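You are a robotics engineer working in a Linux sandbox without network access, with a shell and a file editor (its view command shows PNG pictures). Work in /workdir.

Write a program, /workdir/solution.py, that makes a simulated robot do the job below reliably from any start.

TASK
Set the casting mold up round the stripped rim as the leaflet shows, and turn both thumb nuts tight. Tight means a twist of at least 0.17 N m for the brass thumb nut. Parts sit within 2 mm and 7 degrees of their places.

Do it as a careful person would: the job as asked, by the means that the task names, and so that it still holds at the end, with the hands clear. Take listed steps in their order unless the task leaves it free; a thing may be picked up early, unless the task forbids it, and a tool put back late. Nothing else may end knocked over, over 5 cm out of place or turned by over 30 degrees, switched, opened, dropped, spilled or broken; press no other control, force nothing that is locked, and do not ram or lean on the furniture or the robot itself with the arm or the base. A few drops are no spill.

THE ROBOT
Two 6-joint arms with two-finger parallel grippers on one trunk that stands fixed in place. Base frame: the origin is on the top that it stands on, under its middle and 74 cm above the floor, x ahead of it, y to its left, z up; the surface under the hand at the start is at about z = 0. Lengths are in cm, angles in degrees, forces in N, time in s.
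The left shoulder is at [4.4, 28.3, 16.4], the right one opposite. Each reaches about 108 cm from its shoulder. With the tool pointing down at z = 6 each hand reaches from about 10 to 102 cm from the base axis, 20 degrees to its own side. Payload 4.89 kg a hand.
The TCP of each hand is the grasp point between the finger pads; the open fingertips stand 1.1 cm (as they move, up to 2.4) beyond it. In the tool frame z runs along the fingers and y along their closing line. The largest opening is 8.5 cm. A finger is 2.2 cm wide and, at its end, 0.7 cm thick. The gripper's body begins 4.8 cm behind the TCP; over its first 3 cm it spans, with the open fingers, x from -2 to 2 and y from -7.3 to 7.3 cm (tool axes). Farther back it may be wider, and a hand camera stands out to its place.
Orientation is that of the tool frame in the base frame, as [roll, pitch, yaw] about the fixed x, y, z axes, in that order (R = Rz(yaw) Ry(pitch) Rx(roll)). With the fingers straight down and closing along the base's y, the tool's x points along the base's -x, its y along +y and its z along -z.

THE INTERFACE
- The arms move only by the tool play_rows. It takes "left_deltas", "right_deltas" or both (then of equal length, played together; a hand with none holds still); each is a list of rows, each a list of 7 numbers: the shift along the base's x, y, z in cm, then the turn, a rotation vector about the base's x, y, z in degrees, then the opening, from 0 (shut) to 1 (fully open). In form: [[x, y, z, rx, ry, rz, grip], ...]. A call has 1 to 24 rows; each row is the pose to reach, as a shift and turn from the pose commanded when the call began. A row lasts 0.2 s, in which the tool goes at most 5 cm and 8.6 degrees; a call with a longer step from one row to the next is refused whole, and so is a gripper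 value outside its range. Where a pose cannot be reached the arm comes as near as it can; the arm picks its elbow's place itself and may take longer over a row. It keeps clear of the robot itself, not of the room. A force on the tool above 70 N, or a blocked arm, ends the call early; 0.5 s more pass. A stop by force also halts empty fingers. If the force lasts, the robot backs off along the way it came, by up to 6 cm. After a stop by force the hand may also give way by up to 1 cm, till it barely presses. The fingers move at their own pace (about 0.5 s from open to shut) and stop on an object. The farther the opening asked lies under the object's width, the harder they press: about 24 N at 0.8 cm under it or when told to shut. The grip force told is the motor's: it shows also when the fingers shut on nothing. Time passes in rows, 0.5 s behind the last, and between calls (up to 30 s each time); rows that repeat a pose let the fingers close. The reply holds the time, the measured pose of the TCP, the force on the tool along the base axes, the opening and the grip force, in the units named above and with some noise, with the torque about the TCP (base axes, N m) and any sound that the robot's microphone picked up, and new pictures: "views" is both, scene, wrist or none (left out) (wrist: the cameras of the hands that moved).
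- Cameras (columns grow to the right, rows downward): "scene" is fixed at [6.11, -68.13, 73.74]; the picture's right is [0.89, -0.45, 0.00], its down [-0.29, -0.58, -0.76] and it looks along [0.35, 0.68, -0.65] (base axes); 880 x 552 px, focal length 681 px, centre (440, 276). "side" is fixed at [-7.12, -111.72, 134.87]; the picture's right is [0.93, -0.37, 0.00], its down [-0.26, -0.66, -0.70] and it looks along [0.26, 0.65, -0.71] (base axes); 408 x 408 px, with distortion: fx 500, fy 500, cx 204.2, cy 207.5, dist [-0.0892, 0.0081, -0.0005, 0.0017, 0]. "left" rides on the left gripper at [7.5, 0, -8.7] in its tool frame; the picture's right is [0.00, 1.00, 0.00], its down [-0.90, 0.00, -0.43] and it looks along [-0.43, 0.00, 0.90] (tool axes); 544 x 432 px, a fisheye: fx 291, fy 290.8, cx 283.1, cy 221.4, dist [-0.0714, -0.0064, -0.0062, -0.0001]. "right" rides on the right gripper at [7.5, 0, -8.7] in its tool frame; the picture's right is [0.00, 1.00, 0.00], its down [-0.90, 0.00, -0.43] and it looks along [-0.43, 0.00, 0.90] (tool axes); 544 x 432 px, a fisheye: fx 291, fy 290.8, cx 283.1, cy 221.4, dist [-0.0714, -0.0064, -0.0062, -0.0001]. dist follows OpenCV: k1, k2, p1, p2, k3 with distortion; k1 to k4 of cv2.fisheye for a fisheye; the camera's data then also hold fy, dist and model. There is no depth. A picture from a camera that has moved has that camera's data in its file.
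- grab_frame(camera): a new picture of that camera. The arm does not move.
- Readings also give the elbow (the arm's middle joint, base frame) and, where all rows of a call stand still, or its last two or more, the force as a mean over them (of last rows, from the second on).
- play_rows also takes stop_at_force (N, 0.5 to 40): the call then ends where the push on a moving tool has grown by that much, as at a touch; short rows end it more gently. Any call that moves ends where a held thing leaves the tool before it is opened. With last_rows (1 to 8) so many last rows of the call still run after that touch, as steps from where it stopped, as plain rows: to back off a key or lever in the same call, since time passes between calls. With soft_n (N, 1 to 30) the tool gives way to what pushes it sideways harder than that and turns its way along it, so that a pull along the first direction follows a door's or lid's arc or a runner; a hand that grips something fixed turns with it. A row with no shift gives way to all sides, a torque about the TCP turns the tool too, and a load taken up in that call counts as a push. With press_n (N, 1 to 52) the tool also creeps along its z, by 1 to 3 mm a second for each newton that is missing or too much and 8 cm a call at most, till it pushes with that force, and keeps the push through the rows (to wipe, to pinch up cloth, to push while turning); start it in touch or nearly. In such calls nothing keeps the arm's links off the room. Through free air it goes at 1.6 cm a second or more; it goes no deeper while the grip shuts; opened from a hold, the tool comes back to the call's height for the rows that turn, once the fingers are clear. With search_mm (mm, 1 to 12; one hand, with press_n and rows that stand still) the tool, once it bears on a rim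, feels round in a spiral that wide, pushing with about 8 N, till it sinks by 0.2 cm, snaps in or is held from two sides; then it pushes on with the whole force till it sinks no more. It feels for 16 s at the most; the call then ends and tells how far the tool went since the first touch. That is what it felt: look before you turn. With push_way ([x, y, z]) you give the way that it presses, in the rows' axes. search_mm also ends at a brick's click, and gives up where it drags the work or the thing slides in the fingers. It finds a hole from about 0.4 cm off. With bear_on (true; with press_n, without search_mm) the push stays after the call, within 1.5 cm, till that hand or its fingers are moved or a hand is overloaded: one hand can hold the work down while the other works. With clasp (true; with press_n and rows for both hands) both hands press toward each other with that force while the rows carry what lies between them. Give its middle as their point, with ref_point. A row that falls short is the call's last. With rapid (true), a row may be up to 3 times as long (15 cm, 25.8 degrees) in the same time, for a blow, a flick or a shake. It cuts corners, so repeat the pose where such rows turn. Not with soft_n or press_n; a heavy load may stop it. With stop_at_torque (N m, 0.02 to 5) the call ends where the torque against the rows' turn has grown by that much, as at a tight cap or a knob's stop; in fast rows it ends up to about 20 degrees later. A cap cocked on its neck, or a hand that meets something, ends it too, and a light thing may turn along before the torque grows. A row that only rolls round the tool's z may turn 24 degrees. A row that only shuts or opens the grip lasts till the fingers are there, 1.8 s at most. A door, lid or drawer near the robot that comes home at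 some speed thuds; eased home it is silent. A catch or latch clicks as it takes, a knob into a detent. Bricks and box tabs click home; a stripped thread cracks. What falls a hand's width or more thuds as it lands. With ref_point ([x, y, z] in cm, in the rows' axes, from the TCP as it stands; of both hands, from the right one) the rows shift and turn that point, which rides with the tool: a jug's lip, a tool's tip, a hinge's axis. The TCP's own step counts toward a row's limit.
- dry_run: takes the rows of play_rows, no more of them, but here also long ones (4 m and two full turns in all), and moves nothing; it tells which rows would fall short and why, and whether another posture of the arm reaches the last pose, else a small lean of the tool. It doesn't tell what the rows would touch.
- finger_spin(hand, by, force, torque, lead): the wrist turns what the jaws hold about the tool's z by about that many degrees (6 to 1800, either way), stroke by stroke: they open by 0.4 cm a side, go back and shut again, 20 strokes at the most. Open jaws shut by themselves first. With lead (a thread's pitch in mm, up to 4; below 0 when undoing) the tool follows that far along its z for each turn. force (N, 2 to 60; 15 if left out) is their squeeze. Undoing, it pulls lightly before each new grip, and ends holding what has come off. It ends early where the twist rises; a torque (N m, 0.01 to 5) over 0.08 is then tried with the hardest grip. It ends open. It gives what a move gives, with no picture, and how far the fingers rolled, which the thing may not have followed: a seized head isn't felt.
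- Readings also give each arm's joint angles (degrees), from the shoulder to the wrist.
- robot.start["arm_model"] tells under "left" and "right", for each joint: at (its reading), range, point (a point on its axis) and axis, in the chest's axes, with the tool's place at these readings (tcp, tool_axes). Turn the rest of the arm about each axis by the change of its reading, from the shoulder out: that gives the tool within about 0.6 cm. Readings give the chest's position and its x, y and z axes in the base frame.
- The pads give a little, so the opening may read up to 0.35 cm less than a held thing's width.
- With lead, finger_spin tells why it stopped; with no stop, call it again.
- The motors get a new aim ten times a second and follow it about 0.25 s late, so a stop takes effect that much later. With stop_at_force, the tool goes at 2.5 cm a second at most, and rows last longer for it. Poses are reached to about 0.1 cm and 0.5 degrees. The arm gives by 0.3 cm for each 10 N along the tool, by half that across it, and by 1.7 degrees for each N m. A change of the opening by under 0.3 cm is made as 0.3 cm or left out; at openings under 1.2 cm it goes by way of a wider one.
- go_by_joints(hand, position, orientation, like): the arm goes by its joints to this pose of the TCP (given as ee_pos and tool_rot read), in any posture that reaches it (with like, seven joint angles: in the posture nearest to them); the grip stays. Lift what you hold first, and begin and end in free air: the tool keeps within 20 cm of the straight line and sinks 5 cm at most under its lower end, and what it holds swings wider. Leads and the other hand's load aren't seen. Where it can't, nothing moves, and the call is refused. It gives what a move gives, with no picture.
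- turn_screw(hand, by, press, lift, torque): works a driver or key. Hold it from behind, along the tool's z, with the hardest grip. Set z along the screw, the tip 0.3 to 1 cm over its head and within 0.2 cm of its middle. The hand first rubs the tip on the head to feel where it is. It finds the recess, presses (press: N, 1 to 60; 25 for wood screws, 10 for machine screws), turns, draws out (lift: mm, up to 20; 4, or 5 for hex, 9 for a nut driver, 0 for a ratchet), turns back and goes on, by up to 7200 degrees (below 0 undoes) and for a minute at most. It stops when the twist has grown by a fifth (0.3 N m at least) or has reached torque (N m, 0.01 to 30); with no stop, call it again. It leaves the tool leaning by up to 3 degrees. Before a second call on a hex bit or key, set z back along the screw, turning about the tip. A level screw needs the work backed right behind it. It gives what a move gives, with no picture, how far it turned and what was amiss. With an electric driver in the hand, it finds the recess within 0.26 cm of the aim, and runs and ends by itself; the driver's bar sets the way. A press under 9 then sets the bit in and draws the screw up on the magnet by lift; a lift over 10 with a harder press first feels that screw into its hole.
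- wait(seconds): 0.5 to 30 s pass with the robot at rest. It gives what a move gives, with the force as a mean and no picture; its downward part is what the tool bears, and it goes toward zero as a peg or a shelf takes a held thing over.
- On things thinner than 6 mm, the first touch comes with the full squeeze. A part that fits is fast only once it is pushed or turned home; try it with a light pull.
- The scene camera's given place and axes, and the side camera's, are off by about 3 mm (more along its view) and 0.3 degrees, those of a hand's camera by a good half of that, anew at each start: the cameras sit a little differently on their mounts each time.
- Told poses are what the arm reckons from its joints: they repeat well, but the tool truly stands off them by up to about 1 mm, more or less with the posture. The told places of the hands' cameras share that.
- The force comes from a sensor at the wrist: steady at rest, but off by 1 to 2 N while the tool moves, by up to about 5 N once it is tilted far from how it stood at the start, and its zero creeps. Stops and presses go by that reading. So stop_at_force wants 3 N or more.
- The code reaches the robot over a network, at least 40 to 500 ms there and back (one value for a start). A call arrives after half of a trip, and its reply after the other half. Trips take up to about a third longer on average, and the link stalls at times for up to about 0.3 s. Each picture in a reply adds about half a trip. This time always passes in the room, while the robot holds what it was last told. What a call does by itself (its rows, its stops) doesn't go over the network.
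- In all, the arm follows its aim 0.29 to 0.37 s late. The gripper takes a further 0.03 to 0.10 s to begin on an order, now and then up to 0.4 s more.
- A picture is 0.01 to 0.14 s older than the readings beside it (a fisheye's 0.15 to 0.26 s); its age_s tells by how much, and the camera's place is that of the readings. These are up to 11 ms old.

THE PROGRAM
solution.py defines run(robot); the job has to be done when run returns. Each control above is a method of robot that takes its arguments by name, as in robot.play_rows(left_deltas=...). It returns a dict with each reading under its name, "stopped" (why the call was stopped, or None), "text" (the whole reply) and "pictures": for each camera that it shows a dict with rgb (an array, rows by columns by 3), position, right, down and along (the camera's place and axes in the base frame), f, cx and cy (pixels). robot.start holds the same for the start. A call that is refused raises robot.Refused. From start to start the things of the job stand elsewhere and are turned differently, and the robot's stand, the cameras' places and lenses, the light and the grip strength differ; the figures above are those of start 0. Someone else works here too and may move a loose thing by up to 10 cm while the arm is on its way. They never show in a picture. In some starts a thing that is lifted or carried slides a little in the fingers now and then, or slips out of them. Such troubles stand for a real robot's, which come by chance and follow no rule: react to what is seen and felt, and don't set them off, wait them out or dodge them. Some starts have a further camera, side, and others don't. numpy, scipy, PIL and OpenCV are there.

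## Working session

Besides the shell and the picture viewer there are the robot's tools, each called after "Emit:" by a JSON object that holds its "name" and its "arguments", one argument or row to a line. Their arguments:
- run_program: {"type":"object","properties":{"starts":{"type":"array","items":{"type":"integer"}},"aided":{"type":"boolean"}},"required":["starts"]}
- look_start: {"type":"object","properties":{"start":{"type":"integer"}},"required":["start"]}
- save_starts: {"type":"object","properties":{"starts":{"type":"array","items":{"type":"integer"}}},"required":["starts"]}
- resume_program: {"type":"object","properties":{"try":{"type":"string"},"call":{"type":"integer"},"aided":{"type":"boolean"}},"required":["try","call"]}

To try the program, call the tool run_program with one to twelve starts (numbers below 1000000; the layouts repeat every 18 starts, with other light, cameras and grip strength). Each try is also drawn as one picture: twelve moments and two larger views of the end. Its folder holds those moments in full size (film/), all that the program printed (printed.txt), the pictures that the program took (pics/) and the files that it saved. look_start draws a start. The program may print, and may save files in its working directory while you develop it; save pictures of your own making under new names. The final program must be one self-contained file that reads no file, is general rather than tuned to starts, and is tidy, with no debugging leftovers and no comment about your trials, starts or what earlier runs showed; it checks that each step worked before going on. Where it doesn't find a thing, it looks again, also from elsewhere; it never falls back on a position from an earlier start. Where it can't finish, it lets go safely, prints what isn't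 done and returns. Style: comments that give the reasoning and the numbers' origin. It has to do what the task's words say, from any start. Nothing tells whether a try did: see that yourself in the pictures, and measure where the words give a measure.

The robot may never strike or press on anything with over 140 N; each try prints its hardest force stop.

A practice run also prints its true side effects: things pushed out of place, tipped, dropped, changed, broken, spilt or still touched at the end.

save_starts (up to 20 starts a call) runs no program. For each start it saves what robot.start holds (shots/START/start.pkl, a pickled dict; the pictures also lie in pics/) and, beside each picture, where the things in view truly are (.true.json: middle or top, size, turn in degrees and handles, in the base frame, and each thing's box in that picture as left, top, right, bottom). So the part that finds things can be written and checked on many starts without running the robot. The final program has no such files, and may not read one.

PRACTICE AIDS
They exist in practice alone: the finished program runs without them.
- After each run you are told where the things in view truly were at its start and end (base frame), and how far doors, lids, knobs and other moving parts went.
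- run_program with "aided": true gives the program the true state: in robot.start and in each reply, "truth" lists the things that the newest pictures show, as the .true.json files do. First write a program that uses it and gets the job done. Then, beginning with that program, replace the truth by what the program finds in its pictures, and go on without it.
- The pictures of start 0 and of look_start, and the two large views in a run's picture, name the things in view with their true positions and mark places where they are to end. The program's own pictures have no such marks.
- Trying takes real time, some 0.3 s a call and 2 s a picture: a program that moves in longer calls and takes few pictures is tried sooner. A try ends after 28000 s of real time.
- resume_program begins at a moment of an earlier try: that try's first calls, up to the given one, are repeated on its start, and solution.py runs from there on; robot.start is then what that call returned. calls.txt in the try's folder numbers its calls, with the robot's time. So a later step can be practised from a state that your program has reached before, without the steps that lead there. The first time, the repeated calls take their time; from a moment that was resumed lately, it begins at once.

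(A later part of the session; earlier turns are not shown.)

```bash
cd /workdir; cat src/0_header.py src/a_geometry.py src/b_parts.py
```

```text
"""Set the casting mold up round the rim as the leaflet shows, and turn both thumb nuts tight.

The leaflet's order is: the green plate into the base, the two domes, the rim and the cone onto its pins, the two
short and the two long walls into the posts' slots, the frame over the studs, and the nuts onto these.

The table is first looked over with a hand's camera, and every thing is measured by fitting its edges to the
pictures. Then one rule is followed till all is done: look closely at the part that is next, and make the one move
that it needs. If it sits in its place, the step is done. If it can be gripped the right way up, it is put in.
Otherwise it is turned over, set down elsewhere or pushed into the open. So each step is checked by eye before the
next begins, and a part that was moved or has slipped out of the fingers is treated like any other.
"""

import collections
import functools
import itertools
import re
import typing

import cv2
import numpy as np
from scipy import ndimage
from scipy.spatial import ConvexHull
from scipy.spatial.transform import Rotation

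# ---------------------------------------------------------------------------
# Geometry (cm and degrees throughout)
# ---------------------------------------------------------------------------

X, Y, Z = np.eye(3)


def unit(v):
    return v / (np.linalg.norm(v, axis=-1, keepdims=True) + 1e-12)


def turn(vector):
    """The rotation matrix of a rotation vector."""
    return Rotation.from_rotvec(vector, degrees=True).as_matrix()


def turn_vector(matrix):
    return Rotation.from_matrix(matrix).as_rotvec(degrees=True)


def angle(a, b):
    return np.degrees(np.arctan2(np.linalg.norm(np.cross(a, b)), np.dot(a, b)))


def swing(a, b):
    """The smallest rotation that takes direction a to direction b."""
    axis = np.cross(a, b) + 1e-9 * np.cross(a, (0.6, 0.8, 0))      # opposite directions have no axis of their own
    return turn(axis / (np.linalg.norm(axis) + 1e-30) * angle(a, b))


def apart(a, b):
    """The distance of two points as seen from above."""
    return np.linalg.norm(a[:2] - b[:2])


def heading(v):
    return np.degrees(np.arctan2(v[1], v[0]))


def wrap(a):
    return (a + 180) % 360 - 180


class Pose:
    """A rigid placement: p -> R p + t."""

    def __init__(self, t=(0, 0, 0), R=np.eye(3)):
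        self.t, self.R = np.array(t, float), np.array(R, float)

    def __call__(self, points):
        return np.asarray(points) @ self.R.T + self.t

    def __matmul__(self, other):
        return Pose(self(other.t), self.R @ other.R)

    def inv(self):
        return Pose(-self.t @ self.R, self.R.T)

    def shifted(self, shift):
        return Pose(self.t + shift, self.R)

    def at_height(self, z):
        return Pose((*self.t[:2], z), self.R)

    def turned(self, R, about):
        return Pose(about + R @ (self.t - about), R @ self.R)

    @property
    def tilt(self):
        return angle(self.R[:, 2], Z)


def level(x, y, z, yaw=0.0):
    return Pose((x, y, z), turn(yaw * Z))


class Solid:
    """A convex body, kept as its planes, its triangles and points along its edges."""

    def __init__(self, corners, spacing=0.6):
        corners = np.array(corners, float)
        hull = ConvexHull(corners)
        planes = np.unique(hull.equations.round(5), axis=0)
        self.normals, self.offsets = planes[:, :3], planes[:, 3]
        self.triangles, self.facing = corners[hull.simplices], hull.equations[:, :3]
        pairs = sorted({tuple(sorted((s[i], s[i - 1]))) for s in hull.simplices for i in range(3)})
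        self.points = np.vstack([corners] + [
            np.linspace(a, b, int(np.linalg.norm(a - b) / spacing) + 2)[1:-1] for a, b in corners[np.array(pairs)]])
        self.middle = corners.mean(0)
        self.radius = np.linalg.norm(corners - self.middle, axis=1).max()

    def distance(self, points, stretch=1.0):
        """How far points lie outside (at least); below zero inside. Gaps along z count stretch times."""
        weights = np.where(abs(self.normals[:, 2]) > 0.99, stretch, 1)
        return ((points @ self.normals.T + self.offsets) * weights).max(1)

    def entry(self, eye, rays):
        """How far rays from eye go till they enter it. It is taken a little small, not to hide its own edges."""
        rate = rays @ self.normals.T
        rate[np.abs(rate) < 1e-9] = 1e-9
        cut = -(self.normals @ eye + self.offsets + 0.015) / rate
        enter, leave = np.where(rate < 0, cut, 0).max(1), np.where(rate > 0, cut, np.inf).min(1)
        return np.where(enter < leave, enter, np.inf)


def rectangle(x0, x1, y0, y1):
    return np.array([[x0, y0], [x1, y0], [x1, y1], [x0, y1]], float)


def polygon(x, y, radius, n, start=0.0):
    a = np.radians(start + np.arange(n) * 360 / n)
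    return np.c_[x + radius * np.cos(a), y + radius * np.sin(a)]


def at_height(outline, z):
    return np.c_[outline, np.full(len(outline), float(z))]


def prism(outline, z0, z1, spacing=0.6):
    return Solid(np.vstack([at_height(outline, z0), at_height(outline, z1)]), spacing)


class Shape:
    """What a thing looks like (edges) and the room it takes (solids), in its own axes.

    The origin is the middle of its underside and z is up when it is in place.
    """

    def __init__(self, size):
        self.size = np.array(size, float)
        self.face, self.face_height = [], size[2]     # its outline from above, then those of its windows
        self.middle = Z * size[2] / 2
        self.solids, self.lathes = [], []
        self.points, self.tangents = np.zeros((0, 3)), np.zeros((0, 3))

    def cloud(self):
        return np.vstack([solid.points for solid in self.solids])

    def skin(self):
        """Points spread evenly over its surface, and the outward directions there."""
        triangles = np.vstack([solid.triangles for solid in self.solids])
        facing = np.vstack([solid.facing for solid in self.solids])
        areas = np.linalg.norm(np.cross(*(triangles[:, 1:] - triangles[:, :1]).swapaxes(0, 1)), axis=1).cumsum()
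        count = int(min(50 + areas[-1], 220))
        chosen = np.searchsorted(areas, (np.arange(count) + 0.5) / count * areas[-1])
        points = (np.random.default_rng(0).dirichlet((1, 1, 1), count)[..., None] * triangles[chosen]).sum(1)
        outside = np.all([solid.distance(points) > -0.01 for solid in self.solids], 0)
        return points[outside], facing[chosen][outside]

    def add(self, points, tangents):
        self.points = np.vstack([self.points, points])
        self.tangents = np.vstack([self.tangents, np.broadcast_to(tangents, points.shape)])

    def line(self, a, b, spacing=0.25, trim=0.12):
        self.add(*along_line(np.array(a, float), np.array(b, float), spacing, trim))

    def loop(self, outline, z, **options):
        corners = at_height(outline, z)
        for a, b in zip(corners, np.roll(corners, 1, 0)):
            self.line(a, b, **options)

    def uprights(self, outline, z0, z1, **options):
        for x, y in outline:
            self.line((x, y, z0), (x, y, z1), **options)

    def ring(self, x, y, z, radius):
        out = at_height(polygon(0, 0, 1, max(10, int(radius * 40))), 0)
        self.add(out * radius + (x, y, z), np.cross(Z, out))

    def lathe(self, x, y, *pieces):
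        """A round body from convex pieces of its profile, each [(radius, z), ...] upward."""
        for piece in pieces:
            self.solids.append(Solid(np.vstack([at_height(polygon(x, y, r, 12), z) for r, z in piece]), 1.0))
        profile = [p for piece in pieces for p in piece]
        profile = [p for i, p in enumerate(profile) if i == 0 or p != profile[i - 1]]
        self.lathes.append((np.array([x, y, 0.0]), np.array([(0, profile[0][1]), *profile, (0, profile[-1][1])])))

    def edges(self, eye):
        """Points and directions of the edges that may show from eye."""
        found = [(self.points, self.tangents)]
        for centre, profile in self.lathes:
            found += [(p + centre, t) for p, t in lathe_edges(profile, eye - centre)]
        return np.vstack([p for p, _ in found]), np.vstack([t for _, t in found])


def along_line(a, b, spacing, trim):
    length = np.linalg.norm(b - a)
    end = min(trim / length, 0.5)
    points = a + np.linspace(end, 1 - end, int(max(length - 2 * trim, 0) / spacing + 1.5))[:, None] * (b - a)
    return points, np.tile((b - a) / length, (len(points), 1))


def lathe_edges(profile, eye):
    """The outline of a round body as seen from eye, and its sharp rings."""
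    normals = unit(np.diff(profile, axis=0)[:, ::-1] * (1, -1))
    away, bearing = np.hypot(*eye[:2]) + 1e-9, np.arctan2(eye[1], eye[0])
    for (r, z), below, above in zip(profile[1:-1], normals, normals[1:]):
        out = at_height(polygon(0, 0, 1, max(10, int(r * 45))), 0)
        sight = np.c_[out @ eye - r, np.full(len(out), eye[2] - z)]
        front_below, front_above = sight @ below > 0, sight @ above > 0
        sharp = below @ above < 0.5
        keep = (front_below | front_above) if sharp else (front_below != front_above)
        yield (out * r + z * Z)[keep], np.cross(Z, out)[keep]
    for (r0, z0), (r1, z1), (nr, nz) in zip(profile, profile[1:], normals):
        cosine = (r0 - nz * (eye[2] - z0) / nr) / away if abs(nr) > 1e-6 else 2
        if abs(cosine) < 1:
            for a in (bearing + np.arccos(cosine), bearing - np.arccos(cosine)):
                out = np.array([np.cos(a), np.sin(a), 0])
                yield along_line(out * r0 + z0 * Z, out * r1 + z1 * Z, 0.15, 0.1)


class Body:
    """A shape at a pose."""

    def __init__(self, shape, pose):
        self.shape, self.pose = shape, pose

    @property
    def middle(self):
        return self.pose(self.shape.middle)

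    def points(self):
        return self.pose(self.shape.cloud)

    def entry(self, eye, rays):
        eye, rays = self.pose.inv()(eye), rays @ self.pose.R
        ranges = np.full(len(rays), np.inf)
        for solid in self.shape.solids:
            to = solid.middle - eye
            near = to @ to - (rays @ to) ** 2 < solid.radius ** 2
            if near.any():
                ranges[near] = np.minimum(ranges[near], solid.entry(eye, rays[near]))
        return ranges

    def distance(self, points, limit, stretch=1.0):
        """The least distance of points from it, or limit if that is smaller."""
        points, cloud, margin = self.pose.inv()(points), self.shape.cloud, max(limit, 0)
        points = points[((points > cloud.min(0) - margin) & (points < cloud.max(0) + margin)).all(1)]
        for solid in self.shape.solids if len(points) else ():
            limit = min(limit, solid.distance(points, stretch).min())
        return limit


def block(outline, z0, z1, spacing):
    shape = Shape((0, 0, z1))
    shape.solids.append(prism(outline, z0, z1, spacing))
    return Body(shape, Pose())


def clearance(movers, bodies, limit, stretch=1.0):
    """The least gap between movers and the bodies or the table, or limit if that is smaller."""
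    for mover in movers:
        points = mover.points()
        limit = min(limit, stretch * points[:, 2].min())
        for body in bodies:
            others = body.points()
            if (others.min(0) < points.max(0) + limit).all() and (points.min(0) < others.max(0) + limit).all():
                limit = mover.distance(others, body.distance(points, limit, stretch), stretch)
    return limit


# ---------------------------------------------------------------------------
# The kit and the gripper. Sizes were measured on the parts, in close pictures
# and by touch. The mold's x runs from the domes' end to the cone's end.
# ---------------------------------------------------------------------------

SLAB_TOP, POST_TOP, WALL_TOP, STUD_TOP = 1.2, 5.2, 5.6, 7.8
PLATE_THICK, PIN_HIGH, FRAME_THICK = 1.2, 0.6, 0.8
STUD_X = 7.0
DOME_PINS, RIM_PIN, CONE_PIN = ((-3.2, 1.8), (-3.2, -1.8)), (-0.4, 0.0), (3.1, 0.0)
STAND_SLOTS, STAND_FLOOR = (-5.1, -1.7, 1.7, 5.1), 0.4
BOARD_THICK = 0.6


def base_shape():
    shape = Shape((17.2, 10.0, STUD_TOP))
    slab = rectangle(-8.57, 8.57, -4.97, 4.97)
    shape.face, shape.face_height = [slab], SLAB_TOP
    shape.loop(slab, SLAB_TOP, spacing=0.35)
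    shape.solids.append(prism(slab, 0, SLAB_TOP, 1.0))
    post = np.array([[4.4, 2.4], [5.0, 2.4], [5.0, 2.9], [5.6, 2.9], [5.6, 2.4], [6.2, 2.4],
                     [6.2, 4.2], [4.4, 4.2], [4.4, 3.6], [4.9, 3.6], [4.9, 3.0], [4.4, 3.0]])
    for sx in (1, -1):
        for sy in (1, -1):
            shape.loop(post * (sx, sy), POST_TOP, spacing=0.28, trim=0.15)
            shape.uprights(post[[0, 1, 4, 5, 6, 7, 8, 11]] * (sx, sy), SLAB_TOP, POST_TOP, spacing=0.6, trim=0.3)
            for piece in ((4.4, 5.0, 2.4, 3.0), (5.6, 6.2, 2.4, 4.2), (4.4, 6.2, 3.6, 4.2), (4.9, 6.2, 2.9, 4.2)):
                shape.solids.append(prism(rectangle(*piece) * (sx, sy), SLAB_TOP, POST_TOP, 1.0))
        spacer = polygon(sx * STUD_X, 0, 0.65, 6, 30)
        shape.loop(spacer, WALL_TOP)
        shape.solids.append(prism(spacer, SLAB_TOP, WALL_TOP, 1.0))
        shape.lathe(sx * STUD_X, 0, [(0.29, WALL_TOP), (0.29, STUD_TOP)])
    return shape


def plate_shape():
    shape = Shape((9.9, 5.9, PLATE_THICK))
    corner = np.array([[4.95, 2.35], [4.35, 2.35], [4.35, 2.95]])
    outline = np.vstack([corner, corner[::-1] * (-1, 1), -corner, corner[::-1] * (1, -1)])
    shape.face = [outline]
    shape.loop(outline, PLATE_THICK)
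    shape.loop(outline, 0, spacing=0.4)
    shape.solids += [prism(rectangle(-4.95, 4.95, -2.35, 2.35), 0, PLATE_THICK),
                     prism(rectangle(-4.35, 4.35, -2.95, 2.95), 0, PLATE_THICK)]
    for x, y in (*DOME_PINS, RIM_PIN, CONE_PIN):
        shape.lathe(x, y, [(0.22, PLATE_THICK), (0.22, PLATE_THICK + PIN_HIGH)])
    return shape


def wall_shape(length):
    shape = Shape((length, 0.5, 4.4))
    outline = rectangle(-length / 2, length / 2, -0.25, 0.25)
    shape.loop(outline, 4.4, spacing=0.15)
    shape.loop(outline, 0, spacing=0.15)
    shape.uprights(outline, 0, 4.4, spacing=0.2)
    shape.solids.append(prism(outline, 0, 4.4))
    return shape


def frame_shape():
    shape = Shape((16.0, 8.2, FRAME_THICK))
    outline, window = shape.face = rectangle(-8, 8, -4.1, 4.1), rectangle(-4.8, 4.8, -2.8, 2.8)
    for z in (0, FRAME_THICK):
        shape.loop(outline, z, spacing=0.3, trim=0.6)
        shape.loop(window, z, spacing=0.3)
    for s in (1, -1):
        for z in (0, FRAME_THICK):
            shape.ring(s * STUD_X, 0, z, 0.38)
        shape.solids += [prism(rectangle(4.8, 8, -4.1, 4.1) * s, 0, FRAME_THICK),
                         prism(rectangle(-8, 8, 2.8, 4.1) * s, 0, FRAME_THICK)]
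    return shape


def round_shape(*pieces, rings=()):
    radius, height = max(r for piece in pieces for r, _ in piece), pieces[-1][-1][1]
    shape = Shape((2 * radius, 2 * radius, height))
    shape.face = [polygon(0, 0, radius, 24)]
    shape.lathe(0, 0, *pieces)
    for ring, z in rings:
        shape.ring(0, 0, z, ring)
    return shape


def stand_shape():
    """The walls' stand: its slots run along x, like the walls in it."""
    shape = Shape((11.6, 12.8, 1.4))
    outline = rectangle(-5.8, 5.8, -6.4, 6.4)
    shape.face = [outline]
    shape.loop(outline, 1.4, spacing=0.4)
    shape.solids.append(prism(outline, 0, STAND_FLOOR, 1.0))
    ends = [-6.4, *(y + side for y in STAND_SLOTS for side in (-0.3, 0.3)), 6.4]
    shape.solids += [prism(rectangle(-5.8, 5.8, *rib), 0, 1.4, 1.0) for rib in zip(ends[::2], ends[1::2])]
    return shape


def leaflet_shape():
    """The leaflet leans back along x. From above, only the strip along its foot shows true."""
    shape = Shape((27, 42, 27))
    shape.face, shape.face_height = [rectangle(0, 3, -21, 21)], 0
    shape.solids.append(Solid([(x, y, z) for x, z in ((0, 0), (13.7, 27), (27, 0)) for y in (-21, 21)], 2.0))
    return shape


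BASE, STAND, LEAFLET = base_shape(), stand_shape(), leaflet_shape()
PLATE, FRAME, SHORT_WALL, LONG_WALL = plate_shape(), frame_shape(), wall_shape(5.7), wall_shape(9.7)
DOME = round_shape([(0.7, 0), (0.7, 0.95), (0.66, 1.17), (0.55, 1.37), (0.37, 1.52), (0.12, 1.61)])
CONE = round_shape([(0.72, 0), (0.72, 1.0)], [(0.72, 1.0), (1.2, 2.4), (1.2, 3.2)])
# The rim's lip and hub show on its spoked side only.
RIM = round_shape([(1.8, 0), (1.8, 1.8)], rings=[(0.3, 0), (0.3, 1.8), (0.6, 1.8), (1.6, 1.8)])
NUT = round_shape([(0.7, 0), (0.7, 0.4)], [(1.22, 0.4), (1.22, 1.4)], rings=[(0.31, 0), (0.31, 1.4)])
ROUND, WALLS, ON_PINS = (CONE, RIM, NUT, DOME), (LONG_WALL, SHORT_WALL), (DOME, RIM, CONE)

FULL_OPEN = 8.53


def fingertip(opening):
    """How far the fingertips stand beyond the TCP; they swing on a linkage."""
    return np.interp(opening, (0, 1.4, 2.5, 3.6, 5.0, 6.0, 7.0, 8.1, 8.53),
                     (2.38, 2.39, 2.36, 2.28, 2.08, 1.88, 1.60, 1.22, 1.07))


@functools.cache
def gripper_shape(opening, camera):
    """The hand in the tool's axes: pads, links, body, flange, a box, and the camera with 0.7 to spare."""
    shape = Shape((0, 0, 0))
    inner, tip = opening / 2, fingertip(opening)
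    root = tip - 3.75
    for s in (1, -1):
        links = [(1.3, inner, root), (1.3, inner + 1.4, root), (1.3, inner + 3.1, root - 0.8),
                 (1.3, 6.3 + 0.03 * opening, -6.2 - 0.3 * opening), (1.9, 3.7, -9.0), (1.9, 0.6, -9.0),
                 (1.9, 0.4 + 0.45 * inner, root - 2.6)]
        shape.solids += [
            prism(rectangle(-1.1, 1.1, s * inner, s * (inner + 0.75)), root, tip, 0.4),
            prism(rectangle(-0.85, 0.85, s * (inner + 0.7), s * (inner + 1.35)), root, tip - 0.55),
            Solid([(side * x, s * y, z) for x, y, z in links for side in (1, -1)], 1.5)]
    shape.solids += [prism(rectangle(-2, 2, -3.9, 3.9), -8.0, -4.8, 2.0),
                     prism(polygon(0, 0, 4.2, 8), -28.0, -7.8, 3.0),
                     prism(rectangle(-5.6, 0, -2.2, 2.2), -12.0, -8.0, 2.0)]
    if camera:
        shape.solids.append(prism(rectangle(3, 9.9, -2.8, 2.8), -12.0, -7.5, 2.0))
    return shape


def gripper(pose, opening, camera=True):
    return Body(gripper_shape(round(float(opening), 1), camera), pose)


def wrist_shape():
    """From the last joint, a link goes 10 along x to the one before, and the next 12.7 along y to the forearm."""
    shape = Shape((0, 0, 0))
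    shape.solids += [prism(rectangle(*link), -5, 5, 2.5) for link in ((-5, 15, -5, 5), (5, 15, 5, 18))]
    return shape


WRIST, WRIST_AT = wrist_shape(), -24.2 * Z


class Handle(typing.NamedTuple):
    """A box within a part whose two faces across one axis can be gripped. On a round side they are lines."""
    centre: tuple
    half: tuple
    axis: int


def handles(centre, half, axes):
    return tuple(Handle(centre, half, "xyz".index(axis)) for axis in axes)


class Kind(typing.NamedTuple):
    """How a part is handled. It goes into the mold with the fingers straight down."""
    name: str
    width: float        # between the pads
    tip: float          # the fingertips' height over the part's underside
    yaws: tuple         # how the hand may be turned against the part
    entry: float        # how high over its seat the part meets posts, pin or stud
    ups: tuple          # what points up as it rests: upright first, the others by how many turns lead to that
    handles: tuple      # to move it or turn it over by
    rest: float = 0.0   # how high over its seat it is let go


ANY = tuple(range(0, 360, 15))
KINDS = {
    PLATE: Kind("plate", 5.9, 0.25, (0, 180), POST_TOP - SLAB_TOP, (Z, X, -Z, Y),
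                handles((0, 0, 0.6), (4.3, 2.95, 0.6), "y") + handles((0, 0, 0.6), (4.3, 2.95, 0.6), "z")),
    # Across its whole width, so that a touch on the studs doesn't tip it.
    FRAME: Kind("frame", 8.2, 0.15, (0, 180), STUD_TOP - WALL_TOP, (Z, Y),
                handles((0, 0, 0.4), (7.5, 4.1, 0.4), "y") + handles((6.4, 0, 0.4), (1.6, 2.8, 0.4), "xz")
                + handles((0, 3.45, 0.4), (4.8, 0.65, 0.4), "yz")),
    CONE: Kind("cone", 2.4, 1.6, ANY, PIN_HIGH, (Z, turn(80 * Y) @ Z, -Z),
               handles((0, 0, 2.8), (0, 1.2, 0.4), "y") + handles((0, 0, 1.6), (0.5, 0.5, 1.6), "z")),
    RIM: Kind("rim", 3.5, 0.4, ANY, PIN_HIGH, (Z, X, -Z),
              handles((0, 0, 0.9), (0, 1.75, 0.9), "y") + handles((0, 0, 0.9), (1.2, 1.2, 0.9), "z")),
    DOME: Kind("dome", 1.4, 0.3, ANY, PIN_HIGH, (Z, turn(93 * Y) @ Z),
               handles((0, 0, 0.6), (0, 0.7, 0.6), "y") + handles((0, 0, 0.8), (0.2, 0.2, 0.8), "z")),
    # A nut's collar slips over the stud, and its thread begins 0.6 above the frame.
    NUT: Kind("nut", 2.4, 0.4, ANY, STUD_TOP - WALL_TOP - FRAME_THICK, (Z, X, -Z),
              handles((0, 0, 0.9), (0, 1.2, 0.5), "y") + handles((0, 0, 0.7), (0.5, 0.5, 0.7), "z"), rest=0.6),
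    # No finger fits between a short wall and the cone or stud, so it is held by its ends.
    # The fingers then meet the posts, and it slides the last 0.7 down its slots by itself.
    SHORT_WALL: Kind("short wall", 5.7, 3.3, (90, 270), POST_TOP - SLAB_TOP, (Z, Y),
                     handles((0, 0, 2.2), (2.85, 0.25, 2.2), "xyz"), rest=0.7),
    # A long wall is too long to be held by its ends, so from flat it goes by way of standing on one.
    LONG_WALL: Kind("long wall", 0.5, 3.15, (0, 180), POST_TOP - SLAB_TOP, (Z, X, Y),
                    handles((0, 0, 2.2), (4.85, 0.25, 2.2), "yz")),
}

# The leaflet's order, with each part's seat in the base's axes.
PLATE_TOP = SLAB_TOP + PLATE_THICK
STEPS = [(PLATE, level(0, 0, SLAB_TOP)),
         *((DOME, level(*pin, PLATE_TOP)) for pin in DOME_PINS),
         (RIM, level(*RIM_PIN, PLATE_TOP)),
         (CONE, level(*CONE_PIN, PLATE_TOP)),
         *((SHORT_WALL, level(x, 0, SLAB_TOP, 90)) for x in (-5.3, 5.3)),
         *((LONG_WALL, level(0, y, SLAB_TOP)) for y in (3.3, -3.3)),
         (FRAME, level(0, 0, WALL_TOP)),
         *((NUT, level(x, 0, WALL_TOP + FRAME_THICK)) for x in (-STUD_X, STUD_X))]


def flipped(part, turns):
    """The part after each of these turns (rotation vectors in its own axes) about the middle of its bulk."""
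    bulk = NUT.solids[1].middle if part.shape is NUT else part.shape.middle
    return [Body(part.shape, part.pose @ Pose().turned(turn(vector), bulk)) for vector in turns]


def twins(part):
    """The poses in which the part fills the same room. Of a round one, the first has its y level."""
    if part.shape in ROUND:
        return flipped(part, [(heading(part.pose.R[2]) + yaw) * Z for yaw in ANY])
    return flipped(part, 180 * np.array([0 * Z, Z] if part.shape is PLATE else [0 * Z, Z, X, Y]))


def nearest_rest(part):
    """Which of its ways to rest the part is nearest to, its twin that rests so, and how far off it is."""
    off, rank, twin = min(((angle(twin.pose.R @ up, Z), rank, twin) for twin in twins(part)
                           for rank, up in enumerate(KINDS[part.shape].ups)), key=lambda found: round(found[0], 3))
    return rank, twin, off


def resting(shape, R, at, floor):
    """A part turned by R, with its middle over a point and its lowest point on the floor."""
    return Body(shape, Pose((*(at - R @ shape.middle)[:2], floor - (shape.cloud @ R[2]).min()), R))
```

```bash
cd /workdir; cat src/c_vision.py src/d_finding.py
```

```text
# ---------------------------------------------------------------------------
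# Measuring: a shape's edges are laid over the pictures and moved till they fit
# ---------------------------------------------------------------------------

class View:
    """One picture of a hand's fisheye camera."""

    def __init__(self, picture, mount, own_hand):
        self.image = np.asarray(picture["rgb"], np.float32)
        axes = np.array([picture["right"], picture["down"], picture["along"]]).T
        self.told = Pose(picture["position"], Rotation.from_matrix(axes).as_matrix())
        self.pose = self.told @ mount
        self.focal = np.array([picture["f"], picture.get("fy", picture["f"])])
        self.centre = np.array([picture["cx"], picture["cy"]])
        self.bend = np.r_[np.array(picture["dist"])[::-1], 1.0]
        self.own_hand = own_hand

    def project(self, points):
        p = (points - self.pose.t) @ self.pose.R
        off = np.sqrt(p[..., 0] ** 2 + p[..., 1] ** 2) + 1e-9
        theta = np.minimum(np.arctan2(off, p[..., 2]), 1.3)
        return self.centre + self.focal * p[..., :2] * (theta * np.polyval(self.bend, theta ** 2) / off)[..., None]

    def within(self, pixels, border=4):
        """Inside the picture and its round field, which is 282 px in radius."""
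        size = np.array(self.image.shape[1::-1])
        return (((pixels > border) & (pixels < size - 1 - border)).all(-1)
                & (np.linalg.norm(pixels - self.centre, axis=-1) < 276 - border))

    def sees(self, points, bodies=()):
        seen = self.within(self.project(points))
        sight = points - self.pose.t
        for body in (self.own_hand, *bodies):
            seen[seen] = body.entry(self.pose.t, unit(sight[seen])) > np.linalg.norm(sight[seen], axis=1)
        return seen

    def rays(self, pixels):
        slope = (pixels - self.centre) / self.focal
        angles = np.linspace(0, 1.3, 50)
        theta = np.interp(np.linalg.norm(slope, axis=-1), angles * np.polyval(self.bend, angles ** 2), angles)
        return np.c_[unit(slope) * np.sin(theta)[:, None], np.cos(theta)] @ self.pose.R.T

    def sample(self, pixels):
        pixels = pixels.astype(np.float32)
        return cv2.remap(self.image, pixels[..., 0], pixels[..., 1], cv2.INTER_LINEAR,
                         borderMode=cv2.BORDER_REPLICATE)

    def edges(self, body, others=()):
        """The body's edge points in sight: where they are, their pixels and the normals there."""
        points, tangents = body.shape.edges(body.pose.inv()(self.pose.t))
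        points, tangents = body.pose(points), tangents @ body.pose.R.T
        seen = self.sees(points, (body, *others))
        points, tangents = points[seen], tangents[seen]
        pixels = self.project(points)
        along = self.project(points + 0.01 * tangents) - pixels
        # An edge that points at the camera has no length in the picture.
        full = 0.01 * self.focal[0] / np.linalg.norm(points - self.pose.t, axis=1)
        keep = np.linalg.norm(along, axis=1) > 0.2 * full
        return points[keep], pixels[keep], unit(along[keep])[:, ::-1] * (-1, 1)

    def nearest_edge(self, pixels, normals, reach):
        """Along each normal, the offset (px) and the steepness of the likeliest change in colour."""
        steps = np.arange(-reach - 1.5, reach + 1.51, 0.25)
        line = pixels[:, None] + steps[:, None] * normals[:, None]
        aside = 0.7 * normals[:, None, ::-1] * (-1, 1)
        profile = (self.sample(line - aside) + self.sample(line) + self.sample(line + aside)) / 3
        slope = 4 * np.linalg.norm(ndimage.gaussian_filter1d(profile, 2.5, axis=1, order=1), axis=2)
        mid = slope[:, 6:-6]
        peaks = (mid >= slope[:, 5:-7]) & (mid >= slope[:, 7:-5])
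        merit = np.sqrt(mid) * peaks * np.exp(-0.5 * (steps[6:-6] / (0.9 * reach)) ** 2)
        best, rows = merit.argmax(1) + 6, np.arange(len(pixels))
        a, b, c = (slope[rows, best + k] for k in (-1, 0, 1))
        offset = steps[best] + 0.25 * np.clip(0.5 * (a - c) / np.minimum(a - 2 * b + c, -1e-6), -1, 1)
        return offset, b * peaks.any(1)


def crowded(pixels, normals):
    """Edges with a parallel one under 2.5 px away: blur runs the two together."""
    gap = pixels[:, None] - pixels
    across = np.abs((gap * normals[:, None]).sum(2))
    close = ((gap ** 2).sum(2) < 20) & (np.abs(normals @ normals.T) > 0.95)
    return (close & (across > 0.8) & (across < 2.5)).any(1)


# How far each of a pose's six numbers (shift, then turn) is expected to be off before a fit.
FIXED = np.full(6, 1e-4)
ARM = np.full(6, 0.03)      # a camera's place, from one posture of the arm to the next
MOUNT = np.full(6, 0.2)     # a camera on its mount, as the robot's description gives it

# How far (px) each round of a fit looks for edges: from a guess good to 0.15 cm, to 0.4 cm and to 0.8 cm.
FINE, COARSE, WIDE = (3, 2, 1.5), (6, 4, 3, 2, 1.5, 1.5), (12, 10, 8, 6, 4, 3, 2, 1.5, 1.5)


class Support(typing.NamedTuple):
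    """Of a body's edge points in sight, so many lie within 0.8 px of an edge in the pictures."""
    good: int
    seen: int

    @property
    def share(self):
        """0.6 to 0.95 for a thing in its true place, under 0.45 by chance."""
        return self.good / (self.seen + 5)

    @property
    def margin(self):
        """To compare poses that differ in a few edges only: a hidden edge counts neither for nor against."""
        return self.good - 0.4 * self.seen


def support(views, body, others=()):
    good = seen = 0
    for view in views:
        _, pixels, normals = view.edges(body, others)
        if len(pixels):
            offset, steepness = view.nearest_edge(pixels, normals, 1.5)
            good, seen = good + ((np.abs(offset) < 0.8) & (steepness > 2.5)).sum(), seen + len(pixels)
    return Support(good, seen)


def fit(views, bodies, slack, others=(), reaches=COARSE, axes=np.eye(3), view_slack=FIXED, mount_slack=FIXED):
    """Move the bodies, each as far as its slack along these axes allows, till edges and pictures agree.

    The views may give a little too. Returns what all of them gave alike: the error of the camera's mount.
    """
    body_starts, view_starts = [Body(b.shape, b.pose) for b in bodies], [v.pose for v in views]
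    spread = np.concatenate([*slack, *[view_slack] * len(views), mount_slack])
    steps = np.zeros((len(bodies) + len(views) + 1, 6))
    for reach in reaches:
        rows, misses, weights = [np.zeros((0, steps.size))], [[]], [[]]
        for (k, view), (j, body) in itertools.product(enumerate(views), enumerate(bodies)):
            points, pixels, normals = view.edges(body, [b for b in (*bodies, *others) if b is not body])
            if len(points) < 3:
                continue
            offset, steepness = view.nearest_edge(pixels, normals, reach)
            # How far each edge moves along its normal (px) when its point moves 1 cm along x, y or z.
            moved = view.project(points[:, None] + 0.01 * np.eye(3)) - pixels[:, None]
            pull = 100 * (moved * normals[:, None]).sum(2)
            row = np.zeros((len(points), len(steps), 6))
            row[:, j] = np.c_[pull @ axes, np.radians(np.cross(points - body.middle, pull)) @ axes]
            row[:, -1] = row[:, len(bodies) + k] = -np.c_[
                pull @ view.pose.R, np.radians(np.cross(points - view.pose.t, pull)) @ view.pose.R]
            rows.append(row.reshape(len(points), -1))
            misses.append(offset)
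            # Grain makes slopes of up to about 2 levels a pixel.
            weights.append(np.clip((steepness - 2) / 6, 0, 1) * np.where(crowded(pixels, normals), 0.2, 1))
        rows, misses, weights = np.vstack(rows), np.concatenate(misses), np.concatenate(weights)
        change = np.zeros(steps.size)
        for _ in range(6):
            # Neighbouring points err together, so each counts as good to 0.7 px only; far ones fade out.
            w = weights / (1 + ((misses - rows @ change) / (0.35 * reach)) ** 2) ** 2 / 0.7 ** 2
            change = np.linalg.solve(rows.T @ (rows * w[:, None]) + np.diag(spread ** -2.0),
                                     rows.T @ (w * misses) - steps.ravel() / spread ** 2)
        steps += change.reshape(steps.shape)
        for body, start, step in zip(bodies, body_starts, steps):
            body.pose = start.pose.turned(turn(axes @ step[3:]), start.middle).shifted(axes @ step[:3])
        for view, start, step in zip(views, view_starts, steps[len(bodies):] + steps[-1]):
            view.pose = start @ Pose(step[:3], turn(step[3:]))
    return Pose(steps[-1, :3], turn(steps[-1, 3:]))


# ---------------------------------------------------------------------------
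# Finding: several pictures are merged into a view from above, and searched
# for each thing's colour within its outline
# ---------------------------------------------------------------------------

def colours(rgb):
    """Brightness, blue over red, and green over both. As logarithms, the last two hardly mind shade."""
    r, g, b = np.moveaxis(np.log(rgb + 8), -1, 0)
    return np.stack([(r + g + b) / 3, b - r, g - (r + b) / 2], -1)


# The lowest and the highest colour of each thing, from deep shade to glare.
YELLOW = (3.6, -2.6, 0.17), (5.6, -0.4, 1.2)
WHITE = (4.7, -0.15, -0.04), (5.6, 0.15, 0.05)
BLUE = (3.0, 0.3, -0.06), (5.4, 1.4, 0.12)
COLOURS = {
    BASE: WHITE, LEAFLET: WHITE, DOME: YELLOW, NUT: YELLOW,
    **dict.fromkeys(WALLS, ((4.2, -0.2, -0.04), (5.6, 0.16, 0.05))),
    PLATE: ((3.2, -0.4, 0.22), (5.5, 0.2, 0.8)),
    CONE: ((3.0, -2.4, -1.0), (5.5, -0.25, -0.13)),
    RIM: ((4.0, -0.6, 0.02), (5.6, -0.05, 0.16)),
    FRAME: ((3.0, -0.15, -0.04), (4.7, 0.2, 0.05)),
    STAND: ((3.4, -0.9, -0.02), (5.1, -0.25, 0.12)),
}
COLOUR_NOISE = np.array([0.2, 0.08, 0.04])


def likeness(colour, limits):
    beyond = np.maximum(np.maximum(limits[0] - colour, colour - limits[1]), 0) / COLOUR_NOISE
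    return np.exp(-0.5 * (beyond ** 2).sum(-1)).astype(np.float32)


def colour_share(views, part, others):
    """How much of what is seen of a part has its colour."""
    points, found = part.pose(part.shape.skin[0]), [np.zeros(2)]
    for view in views:
        seen = view.sees(points, (part, *others))
        found.append(likeness(colours(view.sample(view.project(points[None]))[0]), COLOURS[part.shape])[seen])
    return np.concatenate(found).mean()


class TopView:
    """An area at one height, as the median of the pictures: what is higher or lower, and glare, fade out."""

    def __init__(self, views, area, height, cell):
        self.cell, self.height = cell, height
        self.grid = np.stack(np.meshgrid(np.arange(*area[:2], cell), np.arange(*area[2:], cell), [height]), -1)[:, :, 0]
        sparse = self.grid[::4, ::4]
        layers = []
        for view in views:
            seen = ndimage.binary_erosion(view.sees(sparse.reshape(-1, 3)).reshape(sparse.shape[:2]), border_value=1)
            seen = np.kron(seen, np.ones((4, 4), bool))[:len(self.grid), :self.grid.shape[1]]
            layers.append(np.where(seen[..., None], colours(view.sample(view.project(self.grid))), np.inf))
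        layers = np.sort(layers, 0)
        count = np.isfinite(layers).sum(0, keepdims=True)
        median = sum(np.take_along_axis(layers, k, 0)[0] for k in ((count - 1) // 2, count // 2)) / 2
        self.seen = count[0, ..., 0] > 0
        self.colour = median[tuple(ndimage.distance_transform_edt(~self.seen, return_indices=True)[1])]
        # Edges as vectors of the doubled angle, so that it doesn't matter which side is the lighter.
        scaled = self.colour / COLOUR_NOISE
        gy, gx = (ndimage.gaussian_filter(scaled, (1.2, 1.2, 0), order=o) for o in ((1, 0, 0), (0, 1, 0)))
        power = (gx ** 2 + gy ** 2).sum(-1) + 0.25 ** 2
        self.edges = [(e.sum(-1) / power * self.seen).astype(np.float32) for e in (gx ** 2 - gy ** 2, 2 * gx * gy)]

    def merit(self, shape, yaw, colour):
        """At every place, how well the shape's outline, turned by yaw, lies on edges and holds its colour."""
        outlines = [turn(yaw * Z)[:2, :2] @ outline.T / self.cell for outline in shape.face]
        half = int(np.abs(outlines[0]).max()) + 2
        inside, *edges = np.zeros((3, 2 * half + 1, 2 * half + 1), np.float32)
        cv2.fillPoly(inside, [(16 * (o.T + half)).astype(np.int32) for o in outlines], 1.0, shift=4)
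        for outline in outlines:
            for a, b in zip(outline.T, np.roll(outline.T, 1, 0)):
                columns, rows = np.rint(np.linspace(a, b, int(np.linalg.norm(b - a)) + 2) + half).astype(int).T
                across = 2 * np.radians(heading(b - a) + 90)
                edges[0][rows, columns], edges[1][rows, columns] = np.cos(across), np.sin(across)
        total = lambda image, kernel: cv2.filter2D(image, -1, kernel, borderType=cv2.BORDER_CONSTANT)
        return (np.maximum(sum(map(total, self.edges, edges)) / np.hypot(*edges).sum(), 0)
                * total(colour, inside / inside.sum()))

    def matches(self, shape, yaws):
        """The likeliest poses of a shape, the best first."""
        colour = likeness(self.colour, COLOURS[shape]) * self.seen
        merits = np.array([self.merit(shape, yaw, colour) for yaw in yaws])
        merit = merits.max(0)
        peaks = (merit == ndimage.maximum_filter(merit, int(min(shape.size[:2]) / self.cell) | 1)) & (merit > 0.05)
        return [level(*self.grid[i, j, :2], self.height - shape.face_height, yaws[merits[:, i, j].argmax()])
                for i, j in sorted(zip(*peaks.nonzero()), key=lambda at: -merit[at])]

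    def board(self):
        """The blue board that the kit lies on, as far as it is in view."""
        blue = ndimage.binary_opening(likeness(self.colour, BLUE) * self.seen > 0.5, iterations=3)
        labels = ndimage.label(blue)[0]
        points = self.grid[labels == np.bincount(labels.ravel(), blue.ravel()).argmax()][:, :2]
        return block(cv2.boxPoints(cv2.minAreaRect(points.astype(np.float32))), -1, BOARD_THICK, 0.5)


class Silhouettes:
    """Finds a part however it lies: it must cover its colour in all pictures at once.

    Each pixel votes for (1) or against (-1). It abstains where a known thing
    hides the point in question, or could have that colour itself.
    """

    def __init__(self, views, shape, things):
        self.shape, self.layers = shape, []
        for view in views:
            height, width = view.image.shape[:2]
            pixels = np.mgrid[:height:2, :width:2][::-1].reshape(2, -1).T + 0.5
            full = lambda values: np.kron(values.reshape(height // 2, -1), np.ones((2, 2), values.dtype))
            rays, alike = view.rays(pixels), likeness(colours(view.image), COLOURS[shape])
            # Stretches of the colour that are wider than the part can look are table or mat.
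            across = int(min(1.3 * np.median(shape.size) * view.focal[0] / (view.pose.t[2] - 4), 200)) | 1
            explained = cv2.morphologyEx(alike, cv2.MORPH_OPEN, np.ones((across, across), np.uint8)) > 0.3
            ranges = np.where(view.within(pixels), np.abs(view.pose.t[2] / rays[:, 2]), 0)
            for thing in (view.own_hand, *things):
                entry = thing.entry(view.pose.t, rays)
                shown = full(entry < ranges)
                ranges = np.minimum(ranges, entry)
                if shown.any() and (thing.shape is LEAFLET or alike[shown].mean() > 0.25):
                    explained |= shown
            votes = np.minimum(2 * alike - 1, ~ndimage.maximum_filter(explained, 7))
            self.layers.append((view, votes, ndimage.minimum_filter(full(ranges), 3)))

    @staticmethod
    def votes(layers, points):
        """Each view's votes on points, and the lines of sight from these to it."""
        for view, votes, ranges in layers:
            pixels = np.clip(np.rint(view.project(points)), 0, np.array(votes.shape[::-1]) - 1).astype(int)
            at, sight = (pixels[..., 1], pixels[..., 0]), view.pose.t - points
            distance = np.sqrt(np.einsum("...i,...i", sight, sight))
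            yield votes[at] * (distance < ranges[at] + 0.4), sight, distance

    def tally(self, layers, middles, turns):
        """For poses given by middle and rotation, the votes within the outline, each by its size in the picture."""
        points, facing = self.shape.skin
        points = middles[:, None] + (points - self.shape.middle) @ turns.swapaxes(1, 2)
        facing = facing @ turns.swapaxes(1, 2)
        return sum((vote * np.maximum(np.einsum("...i,...i", facing, sight), 0) / distance ** 3).sum(1)
                   for vote, sight, distance in self.votes(layers, points))

    def blobs(self, area):
        """Clusters of points in the area that the pictures vote for, the weightiest first."""
        step = 0.4 if self.shape in ROUND else 0.5
        grid = np.moveaxis(np.mgrid[area[0]:area[1]:step, area[2]:area[3]:step, 0.4:9:step], 0, -1)
        votes = np.array([vote for vote, _, _ in self.votes(self.layers, grid)], np.float32)
        weight = votes.sum(0) / ((votes != 0).sum(0) + 1)
        labels, count = ndimage.label(weight > 0.4, np.ones((3, 3, 3)))
        order = np.argsort(-ndimage.sum(weight - 0.3, labels, np.arange(count) + 1))
        return [grid[labels == label + 1] for label in order[:4]]

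    def poses(self, blob):
        """Throw the part onto a blob in many ways, and let the best of them climb. Returns those that end apart."""
        shape, rng = self.shape, np.random.default_rng(0)
        shown = np.argsort([-vote.sum() for vote, _, _ in self.votes(self.layers, blob)])
        layers = [self.layers[k] for k in shown[:4]]
        rests = Rotation.from_matrix([swing(up, Z) for up in KINDS[shape].ups])
        spins = Rotation.from_euler("z", rng.uniform(0, 7, (1200, 1))) * rests[rng.integers(len(rests), size=1200)]
        turns = np.vstack([spins.as_matrix(), Rotation.random(1200, random_state=0).as_matrix()])
        spots = rng.choice(shape.skin[0], len(turns)) - shape.middle
        middles = rng.choice(blob, len(turns)) - np.einsum("nij,nj->ni", turns, spots)
        best = np.argsort(-self.tally(layers, middles, turns))[:16]
        middles, turns = middles[best], turns[best]
        # A step turns the part's far ends about as far as it shifts them.
        levers = np.sqrt(shape.size @ shape.size - shape.size ** 2) / 2
        for size in np.geomspace(0.3 * levers.max(), 0.06, 24):
            steps = rng.normal(0, size, (24, len(best), 6)) * (rng.random((24, len(best), 6)) < 0.5)
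            steps[0] = 0
            middles = middles + steps[..., :3]
            twists = Rotation.from_rotvec(steps[..., 3:].reshape(-1, 3) / levers)
            turns = turns @ twists.as_matrix().reshape(24, -1, 3, 3)
            totals = self.tally(layers, middles.reshape(-1, 3), turns.reshape(-1, 3, 3)).reshape(24, -1)
            fittest = totals.argmax(0), np.arange(len(best))
            middles, turns, totals = middles[fittest], turns[fittest], totals[fittest]
        found = []
        for k in np.argsort(-totals):
            part = Body(shape, Pose(middles[k] - turns[k] @ shape.middle, turns[k]))
            if totals[k] > 0.7 * totals.max() and all(unlike(part, other) > 0.3 for other in found):
                found.append(part)
        return found[:5]


def unlike(a, b):
    """How far one part sticks out of another."""
    points = b.pose.inv()(a.points())
    return np.min([solid.distance(points) for solid in b.shape.solids], 0).max()
```

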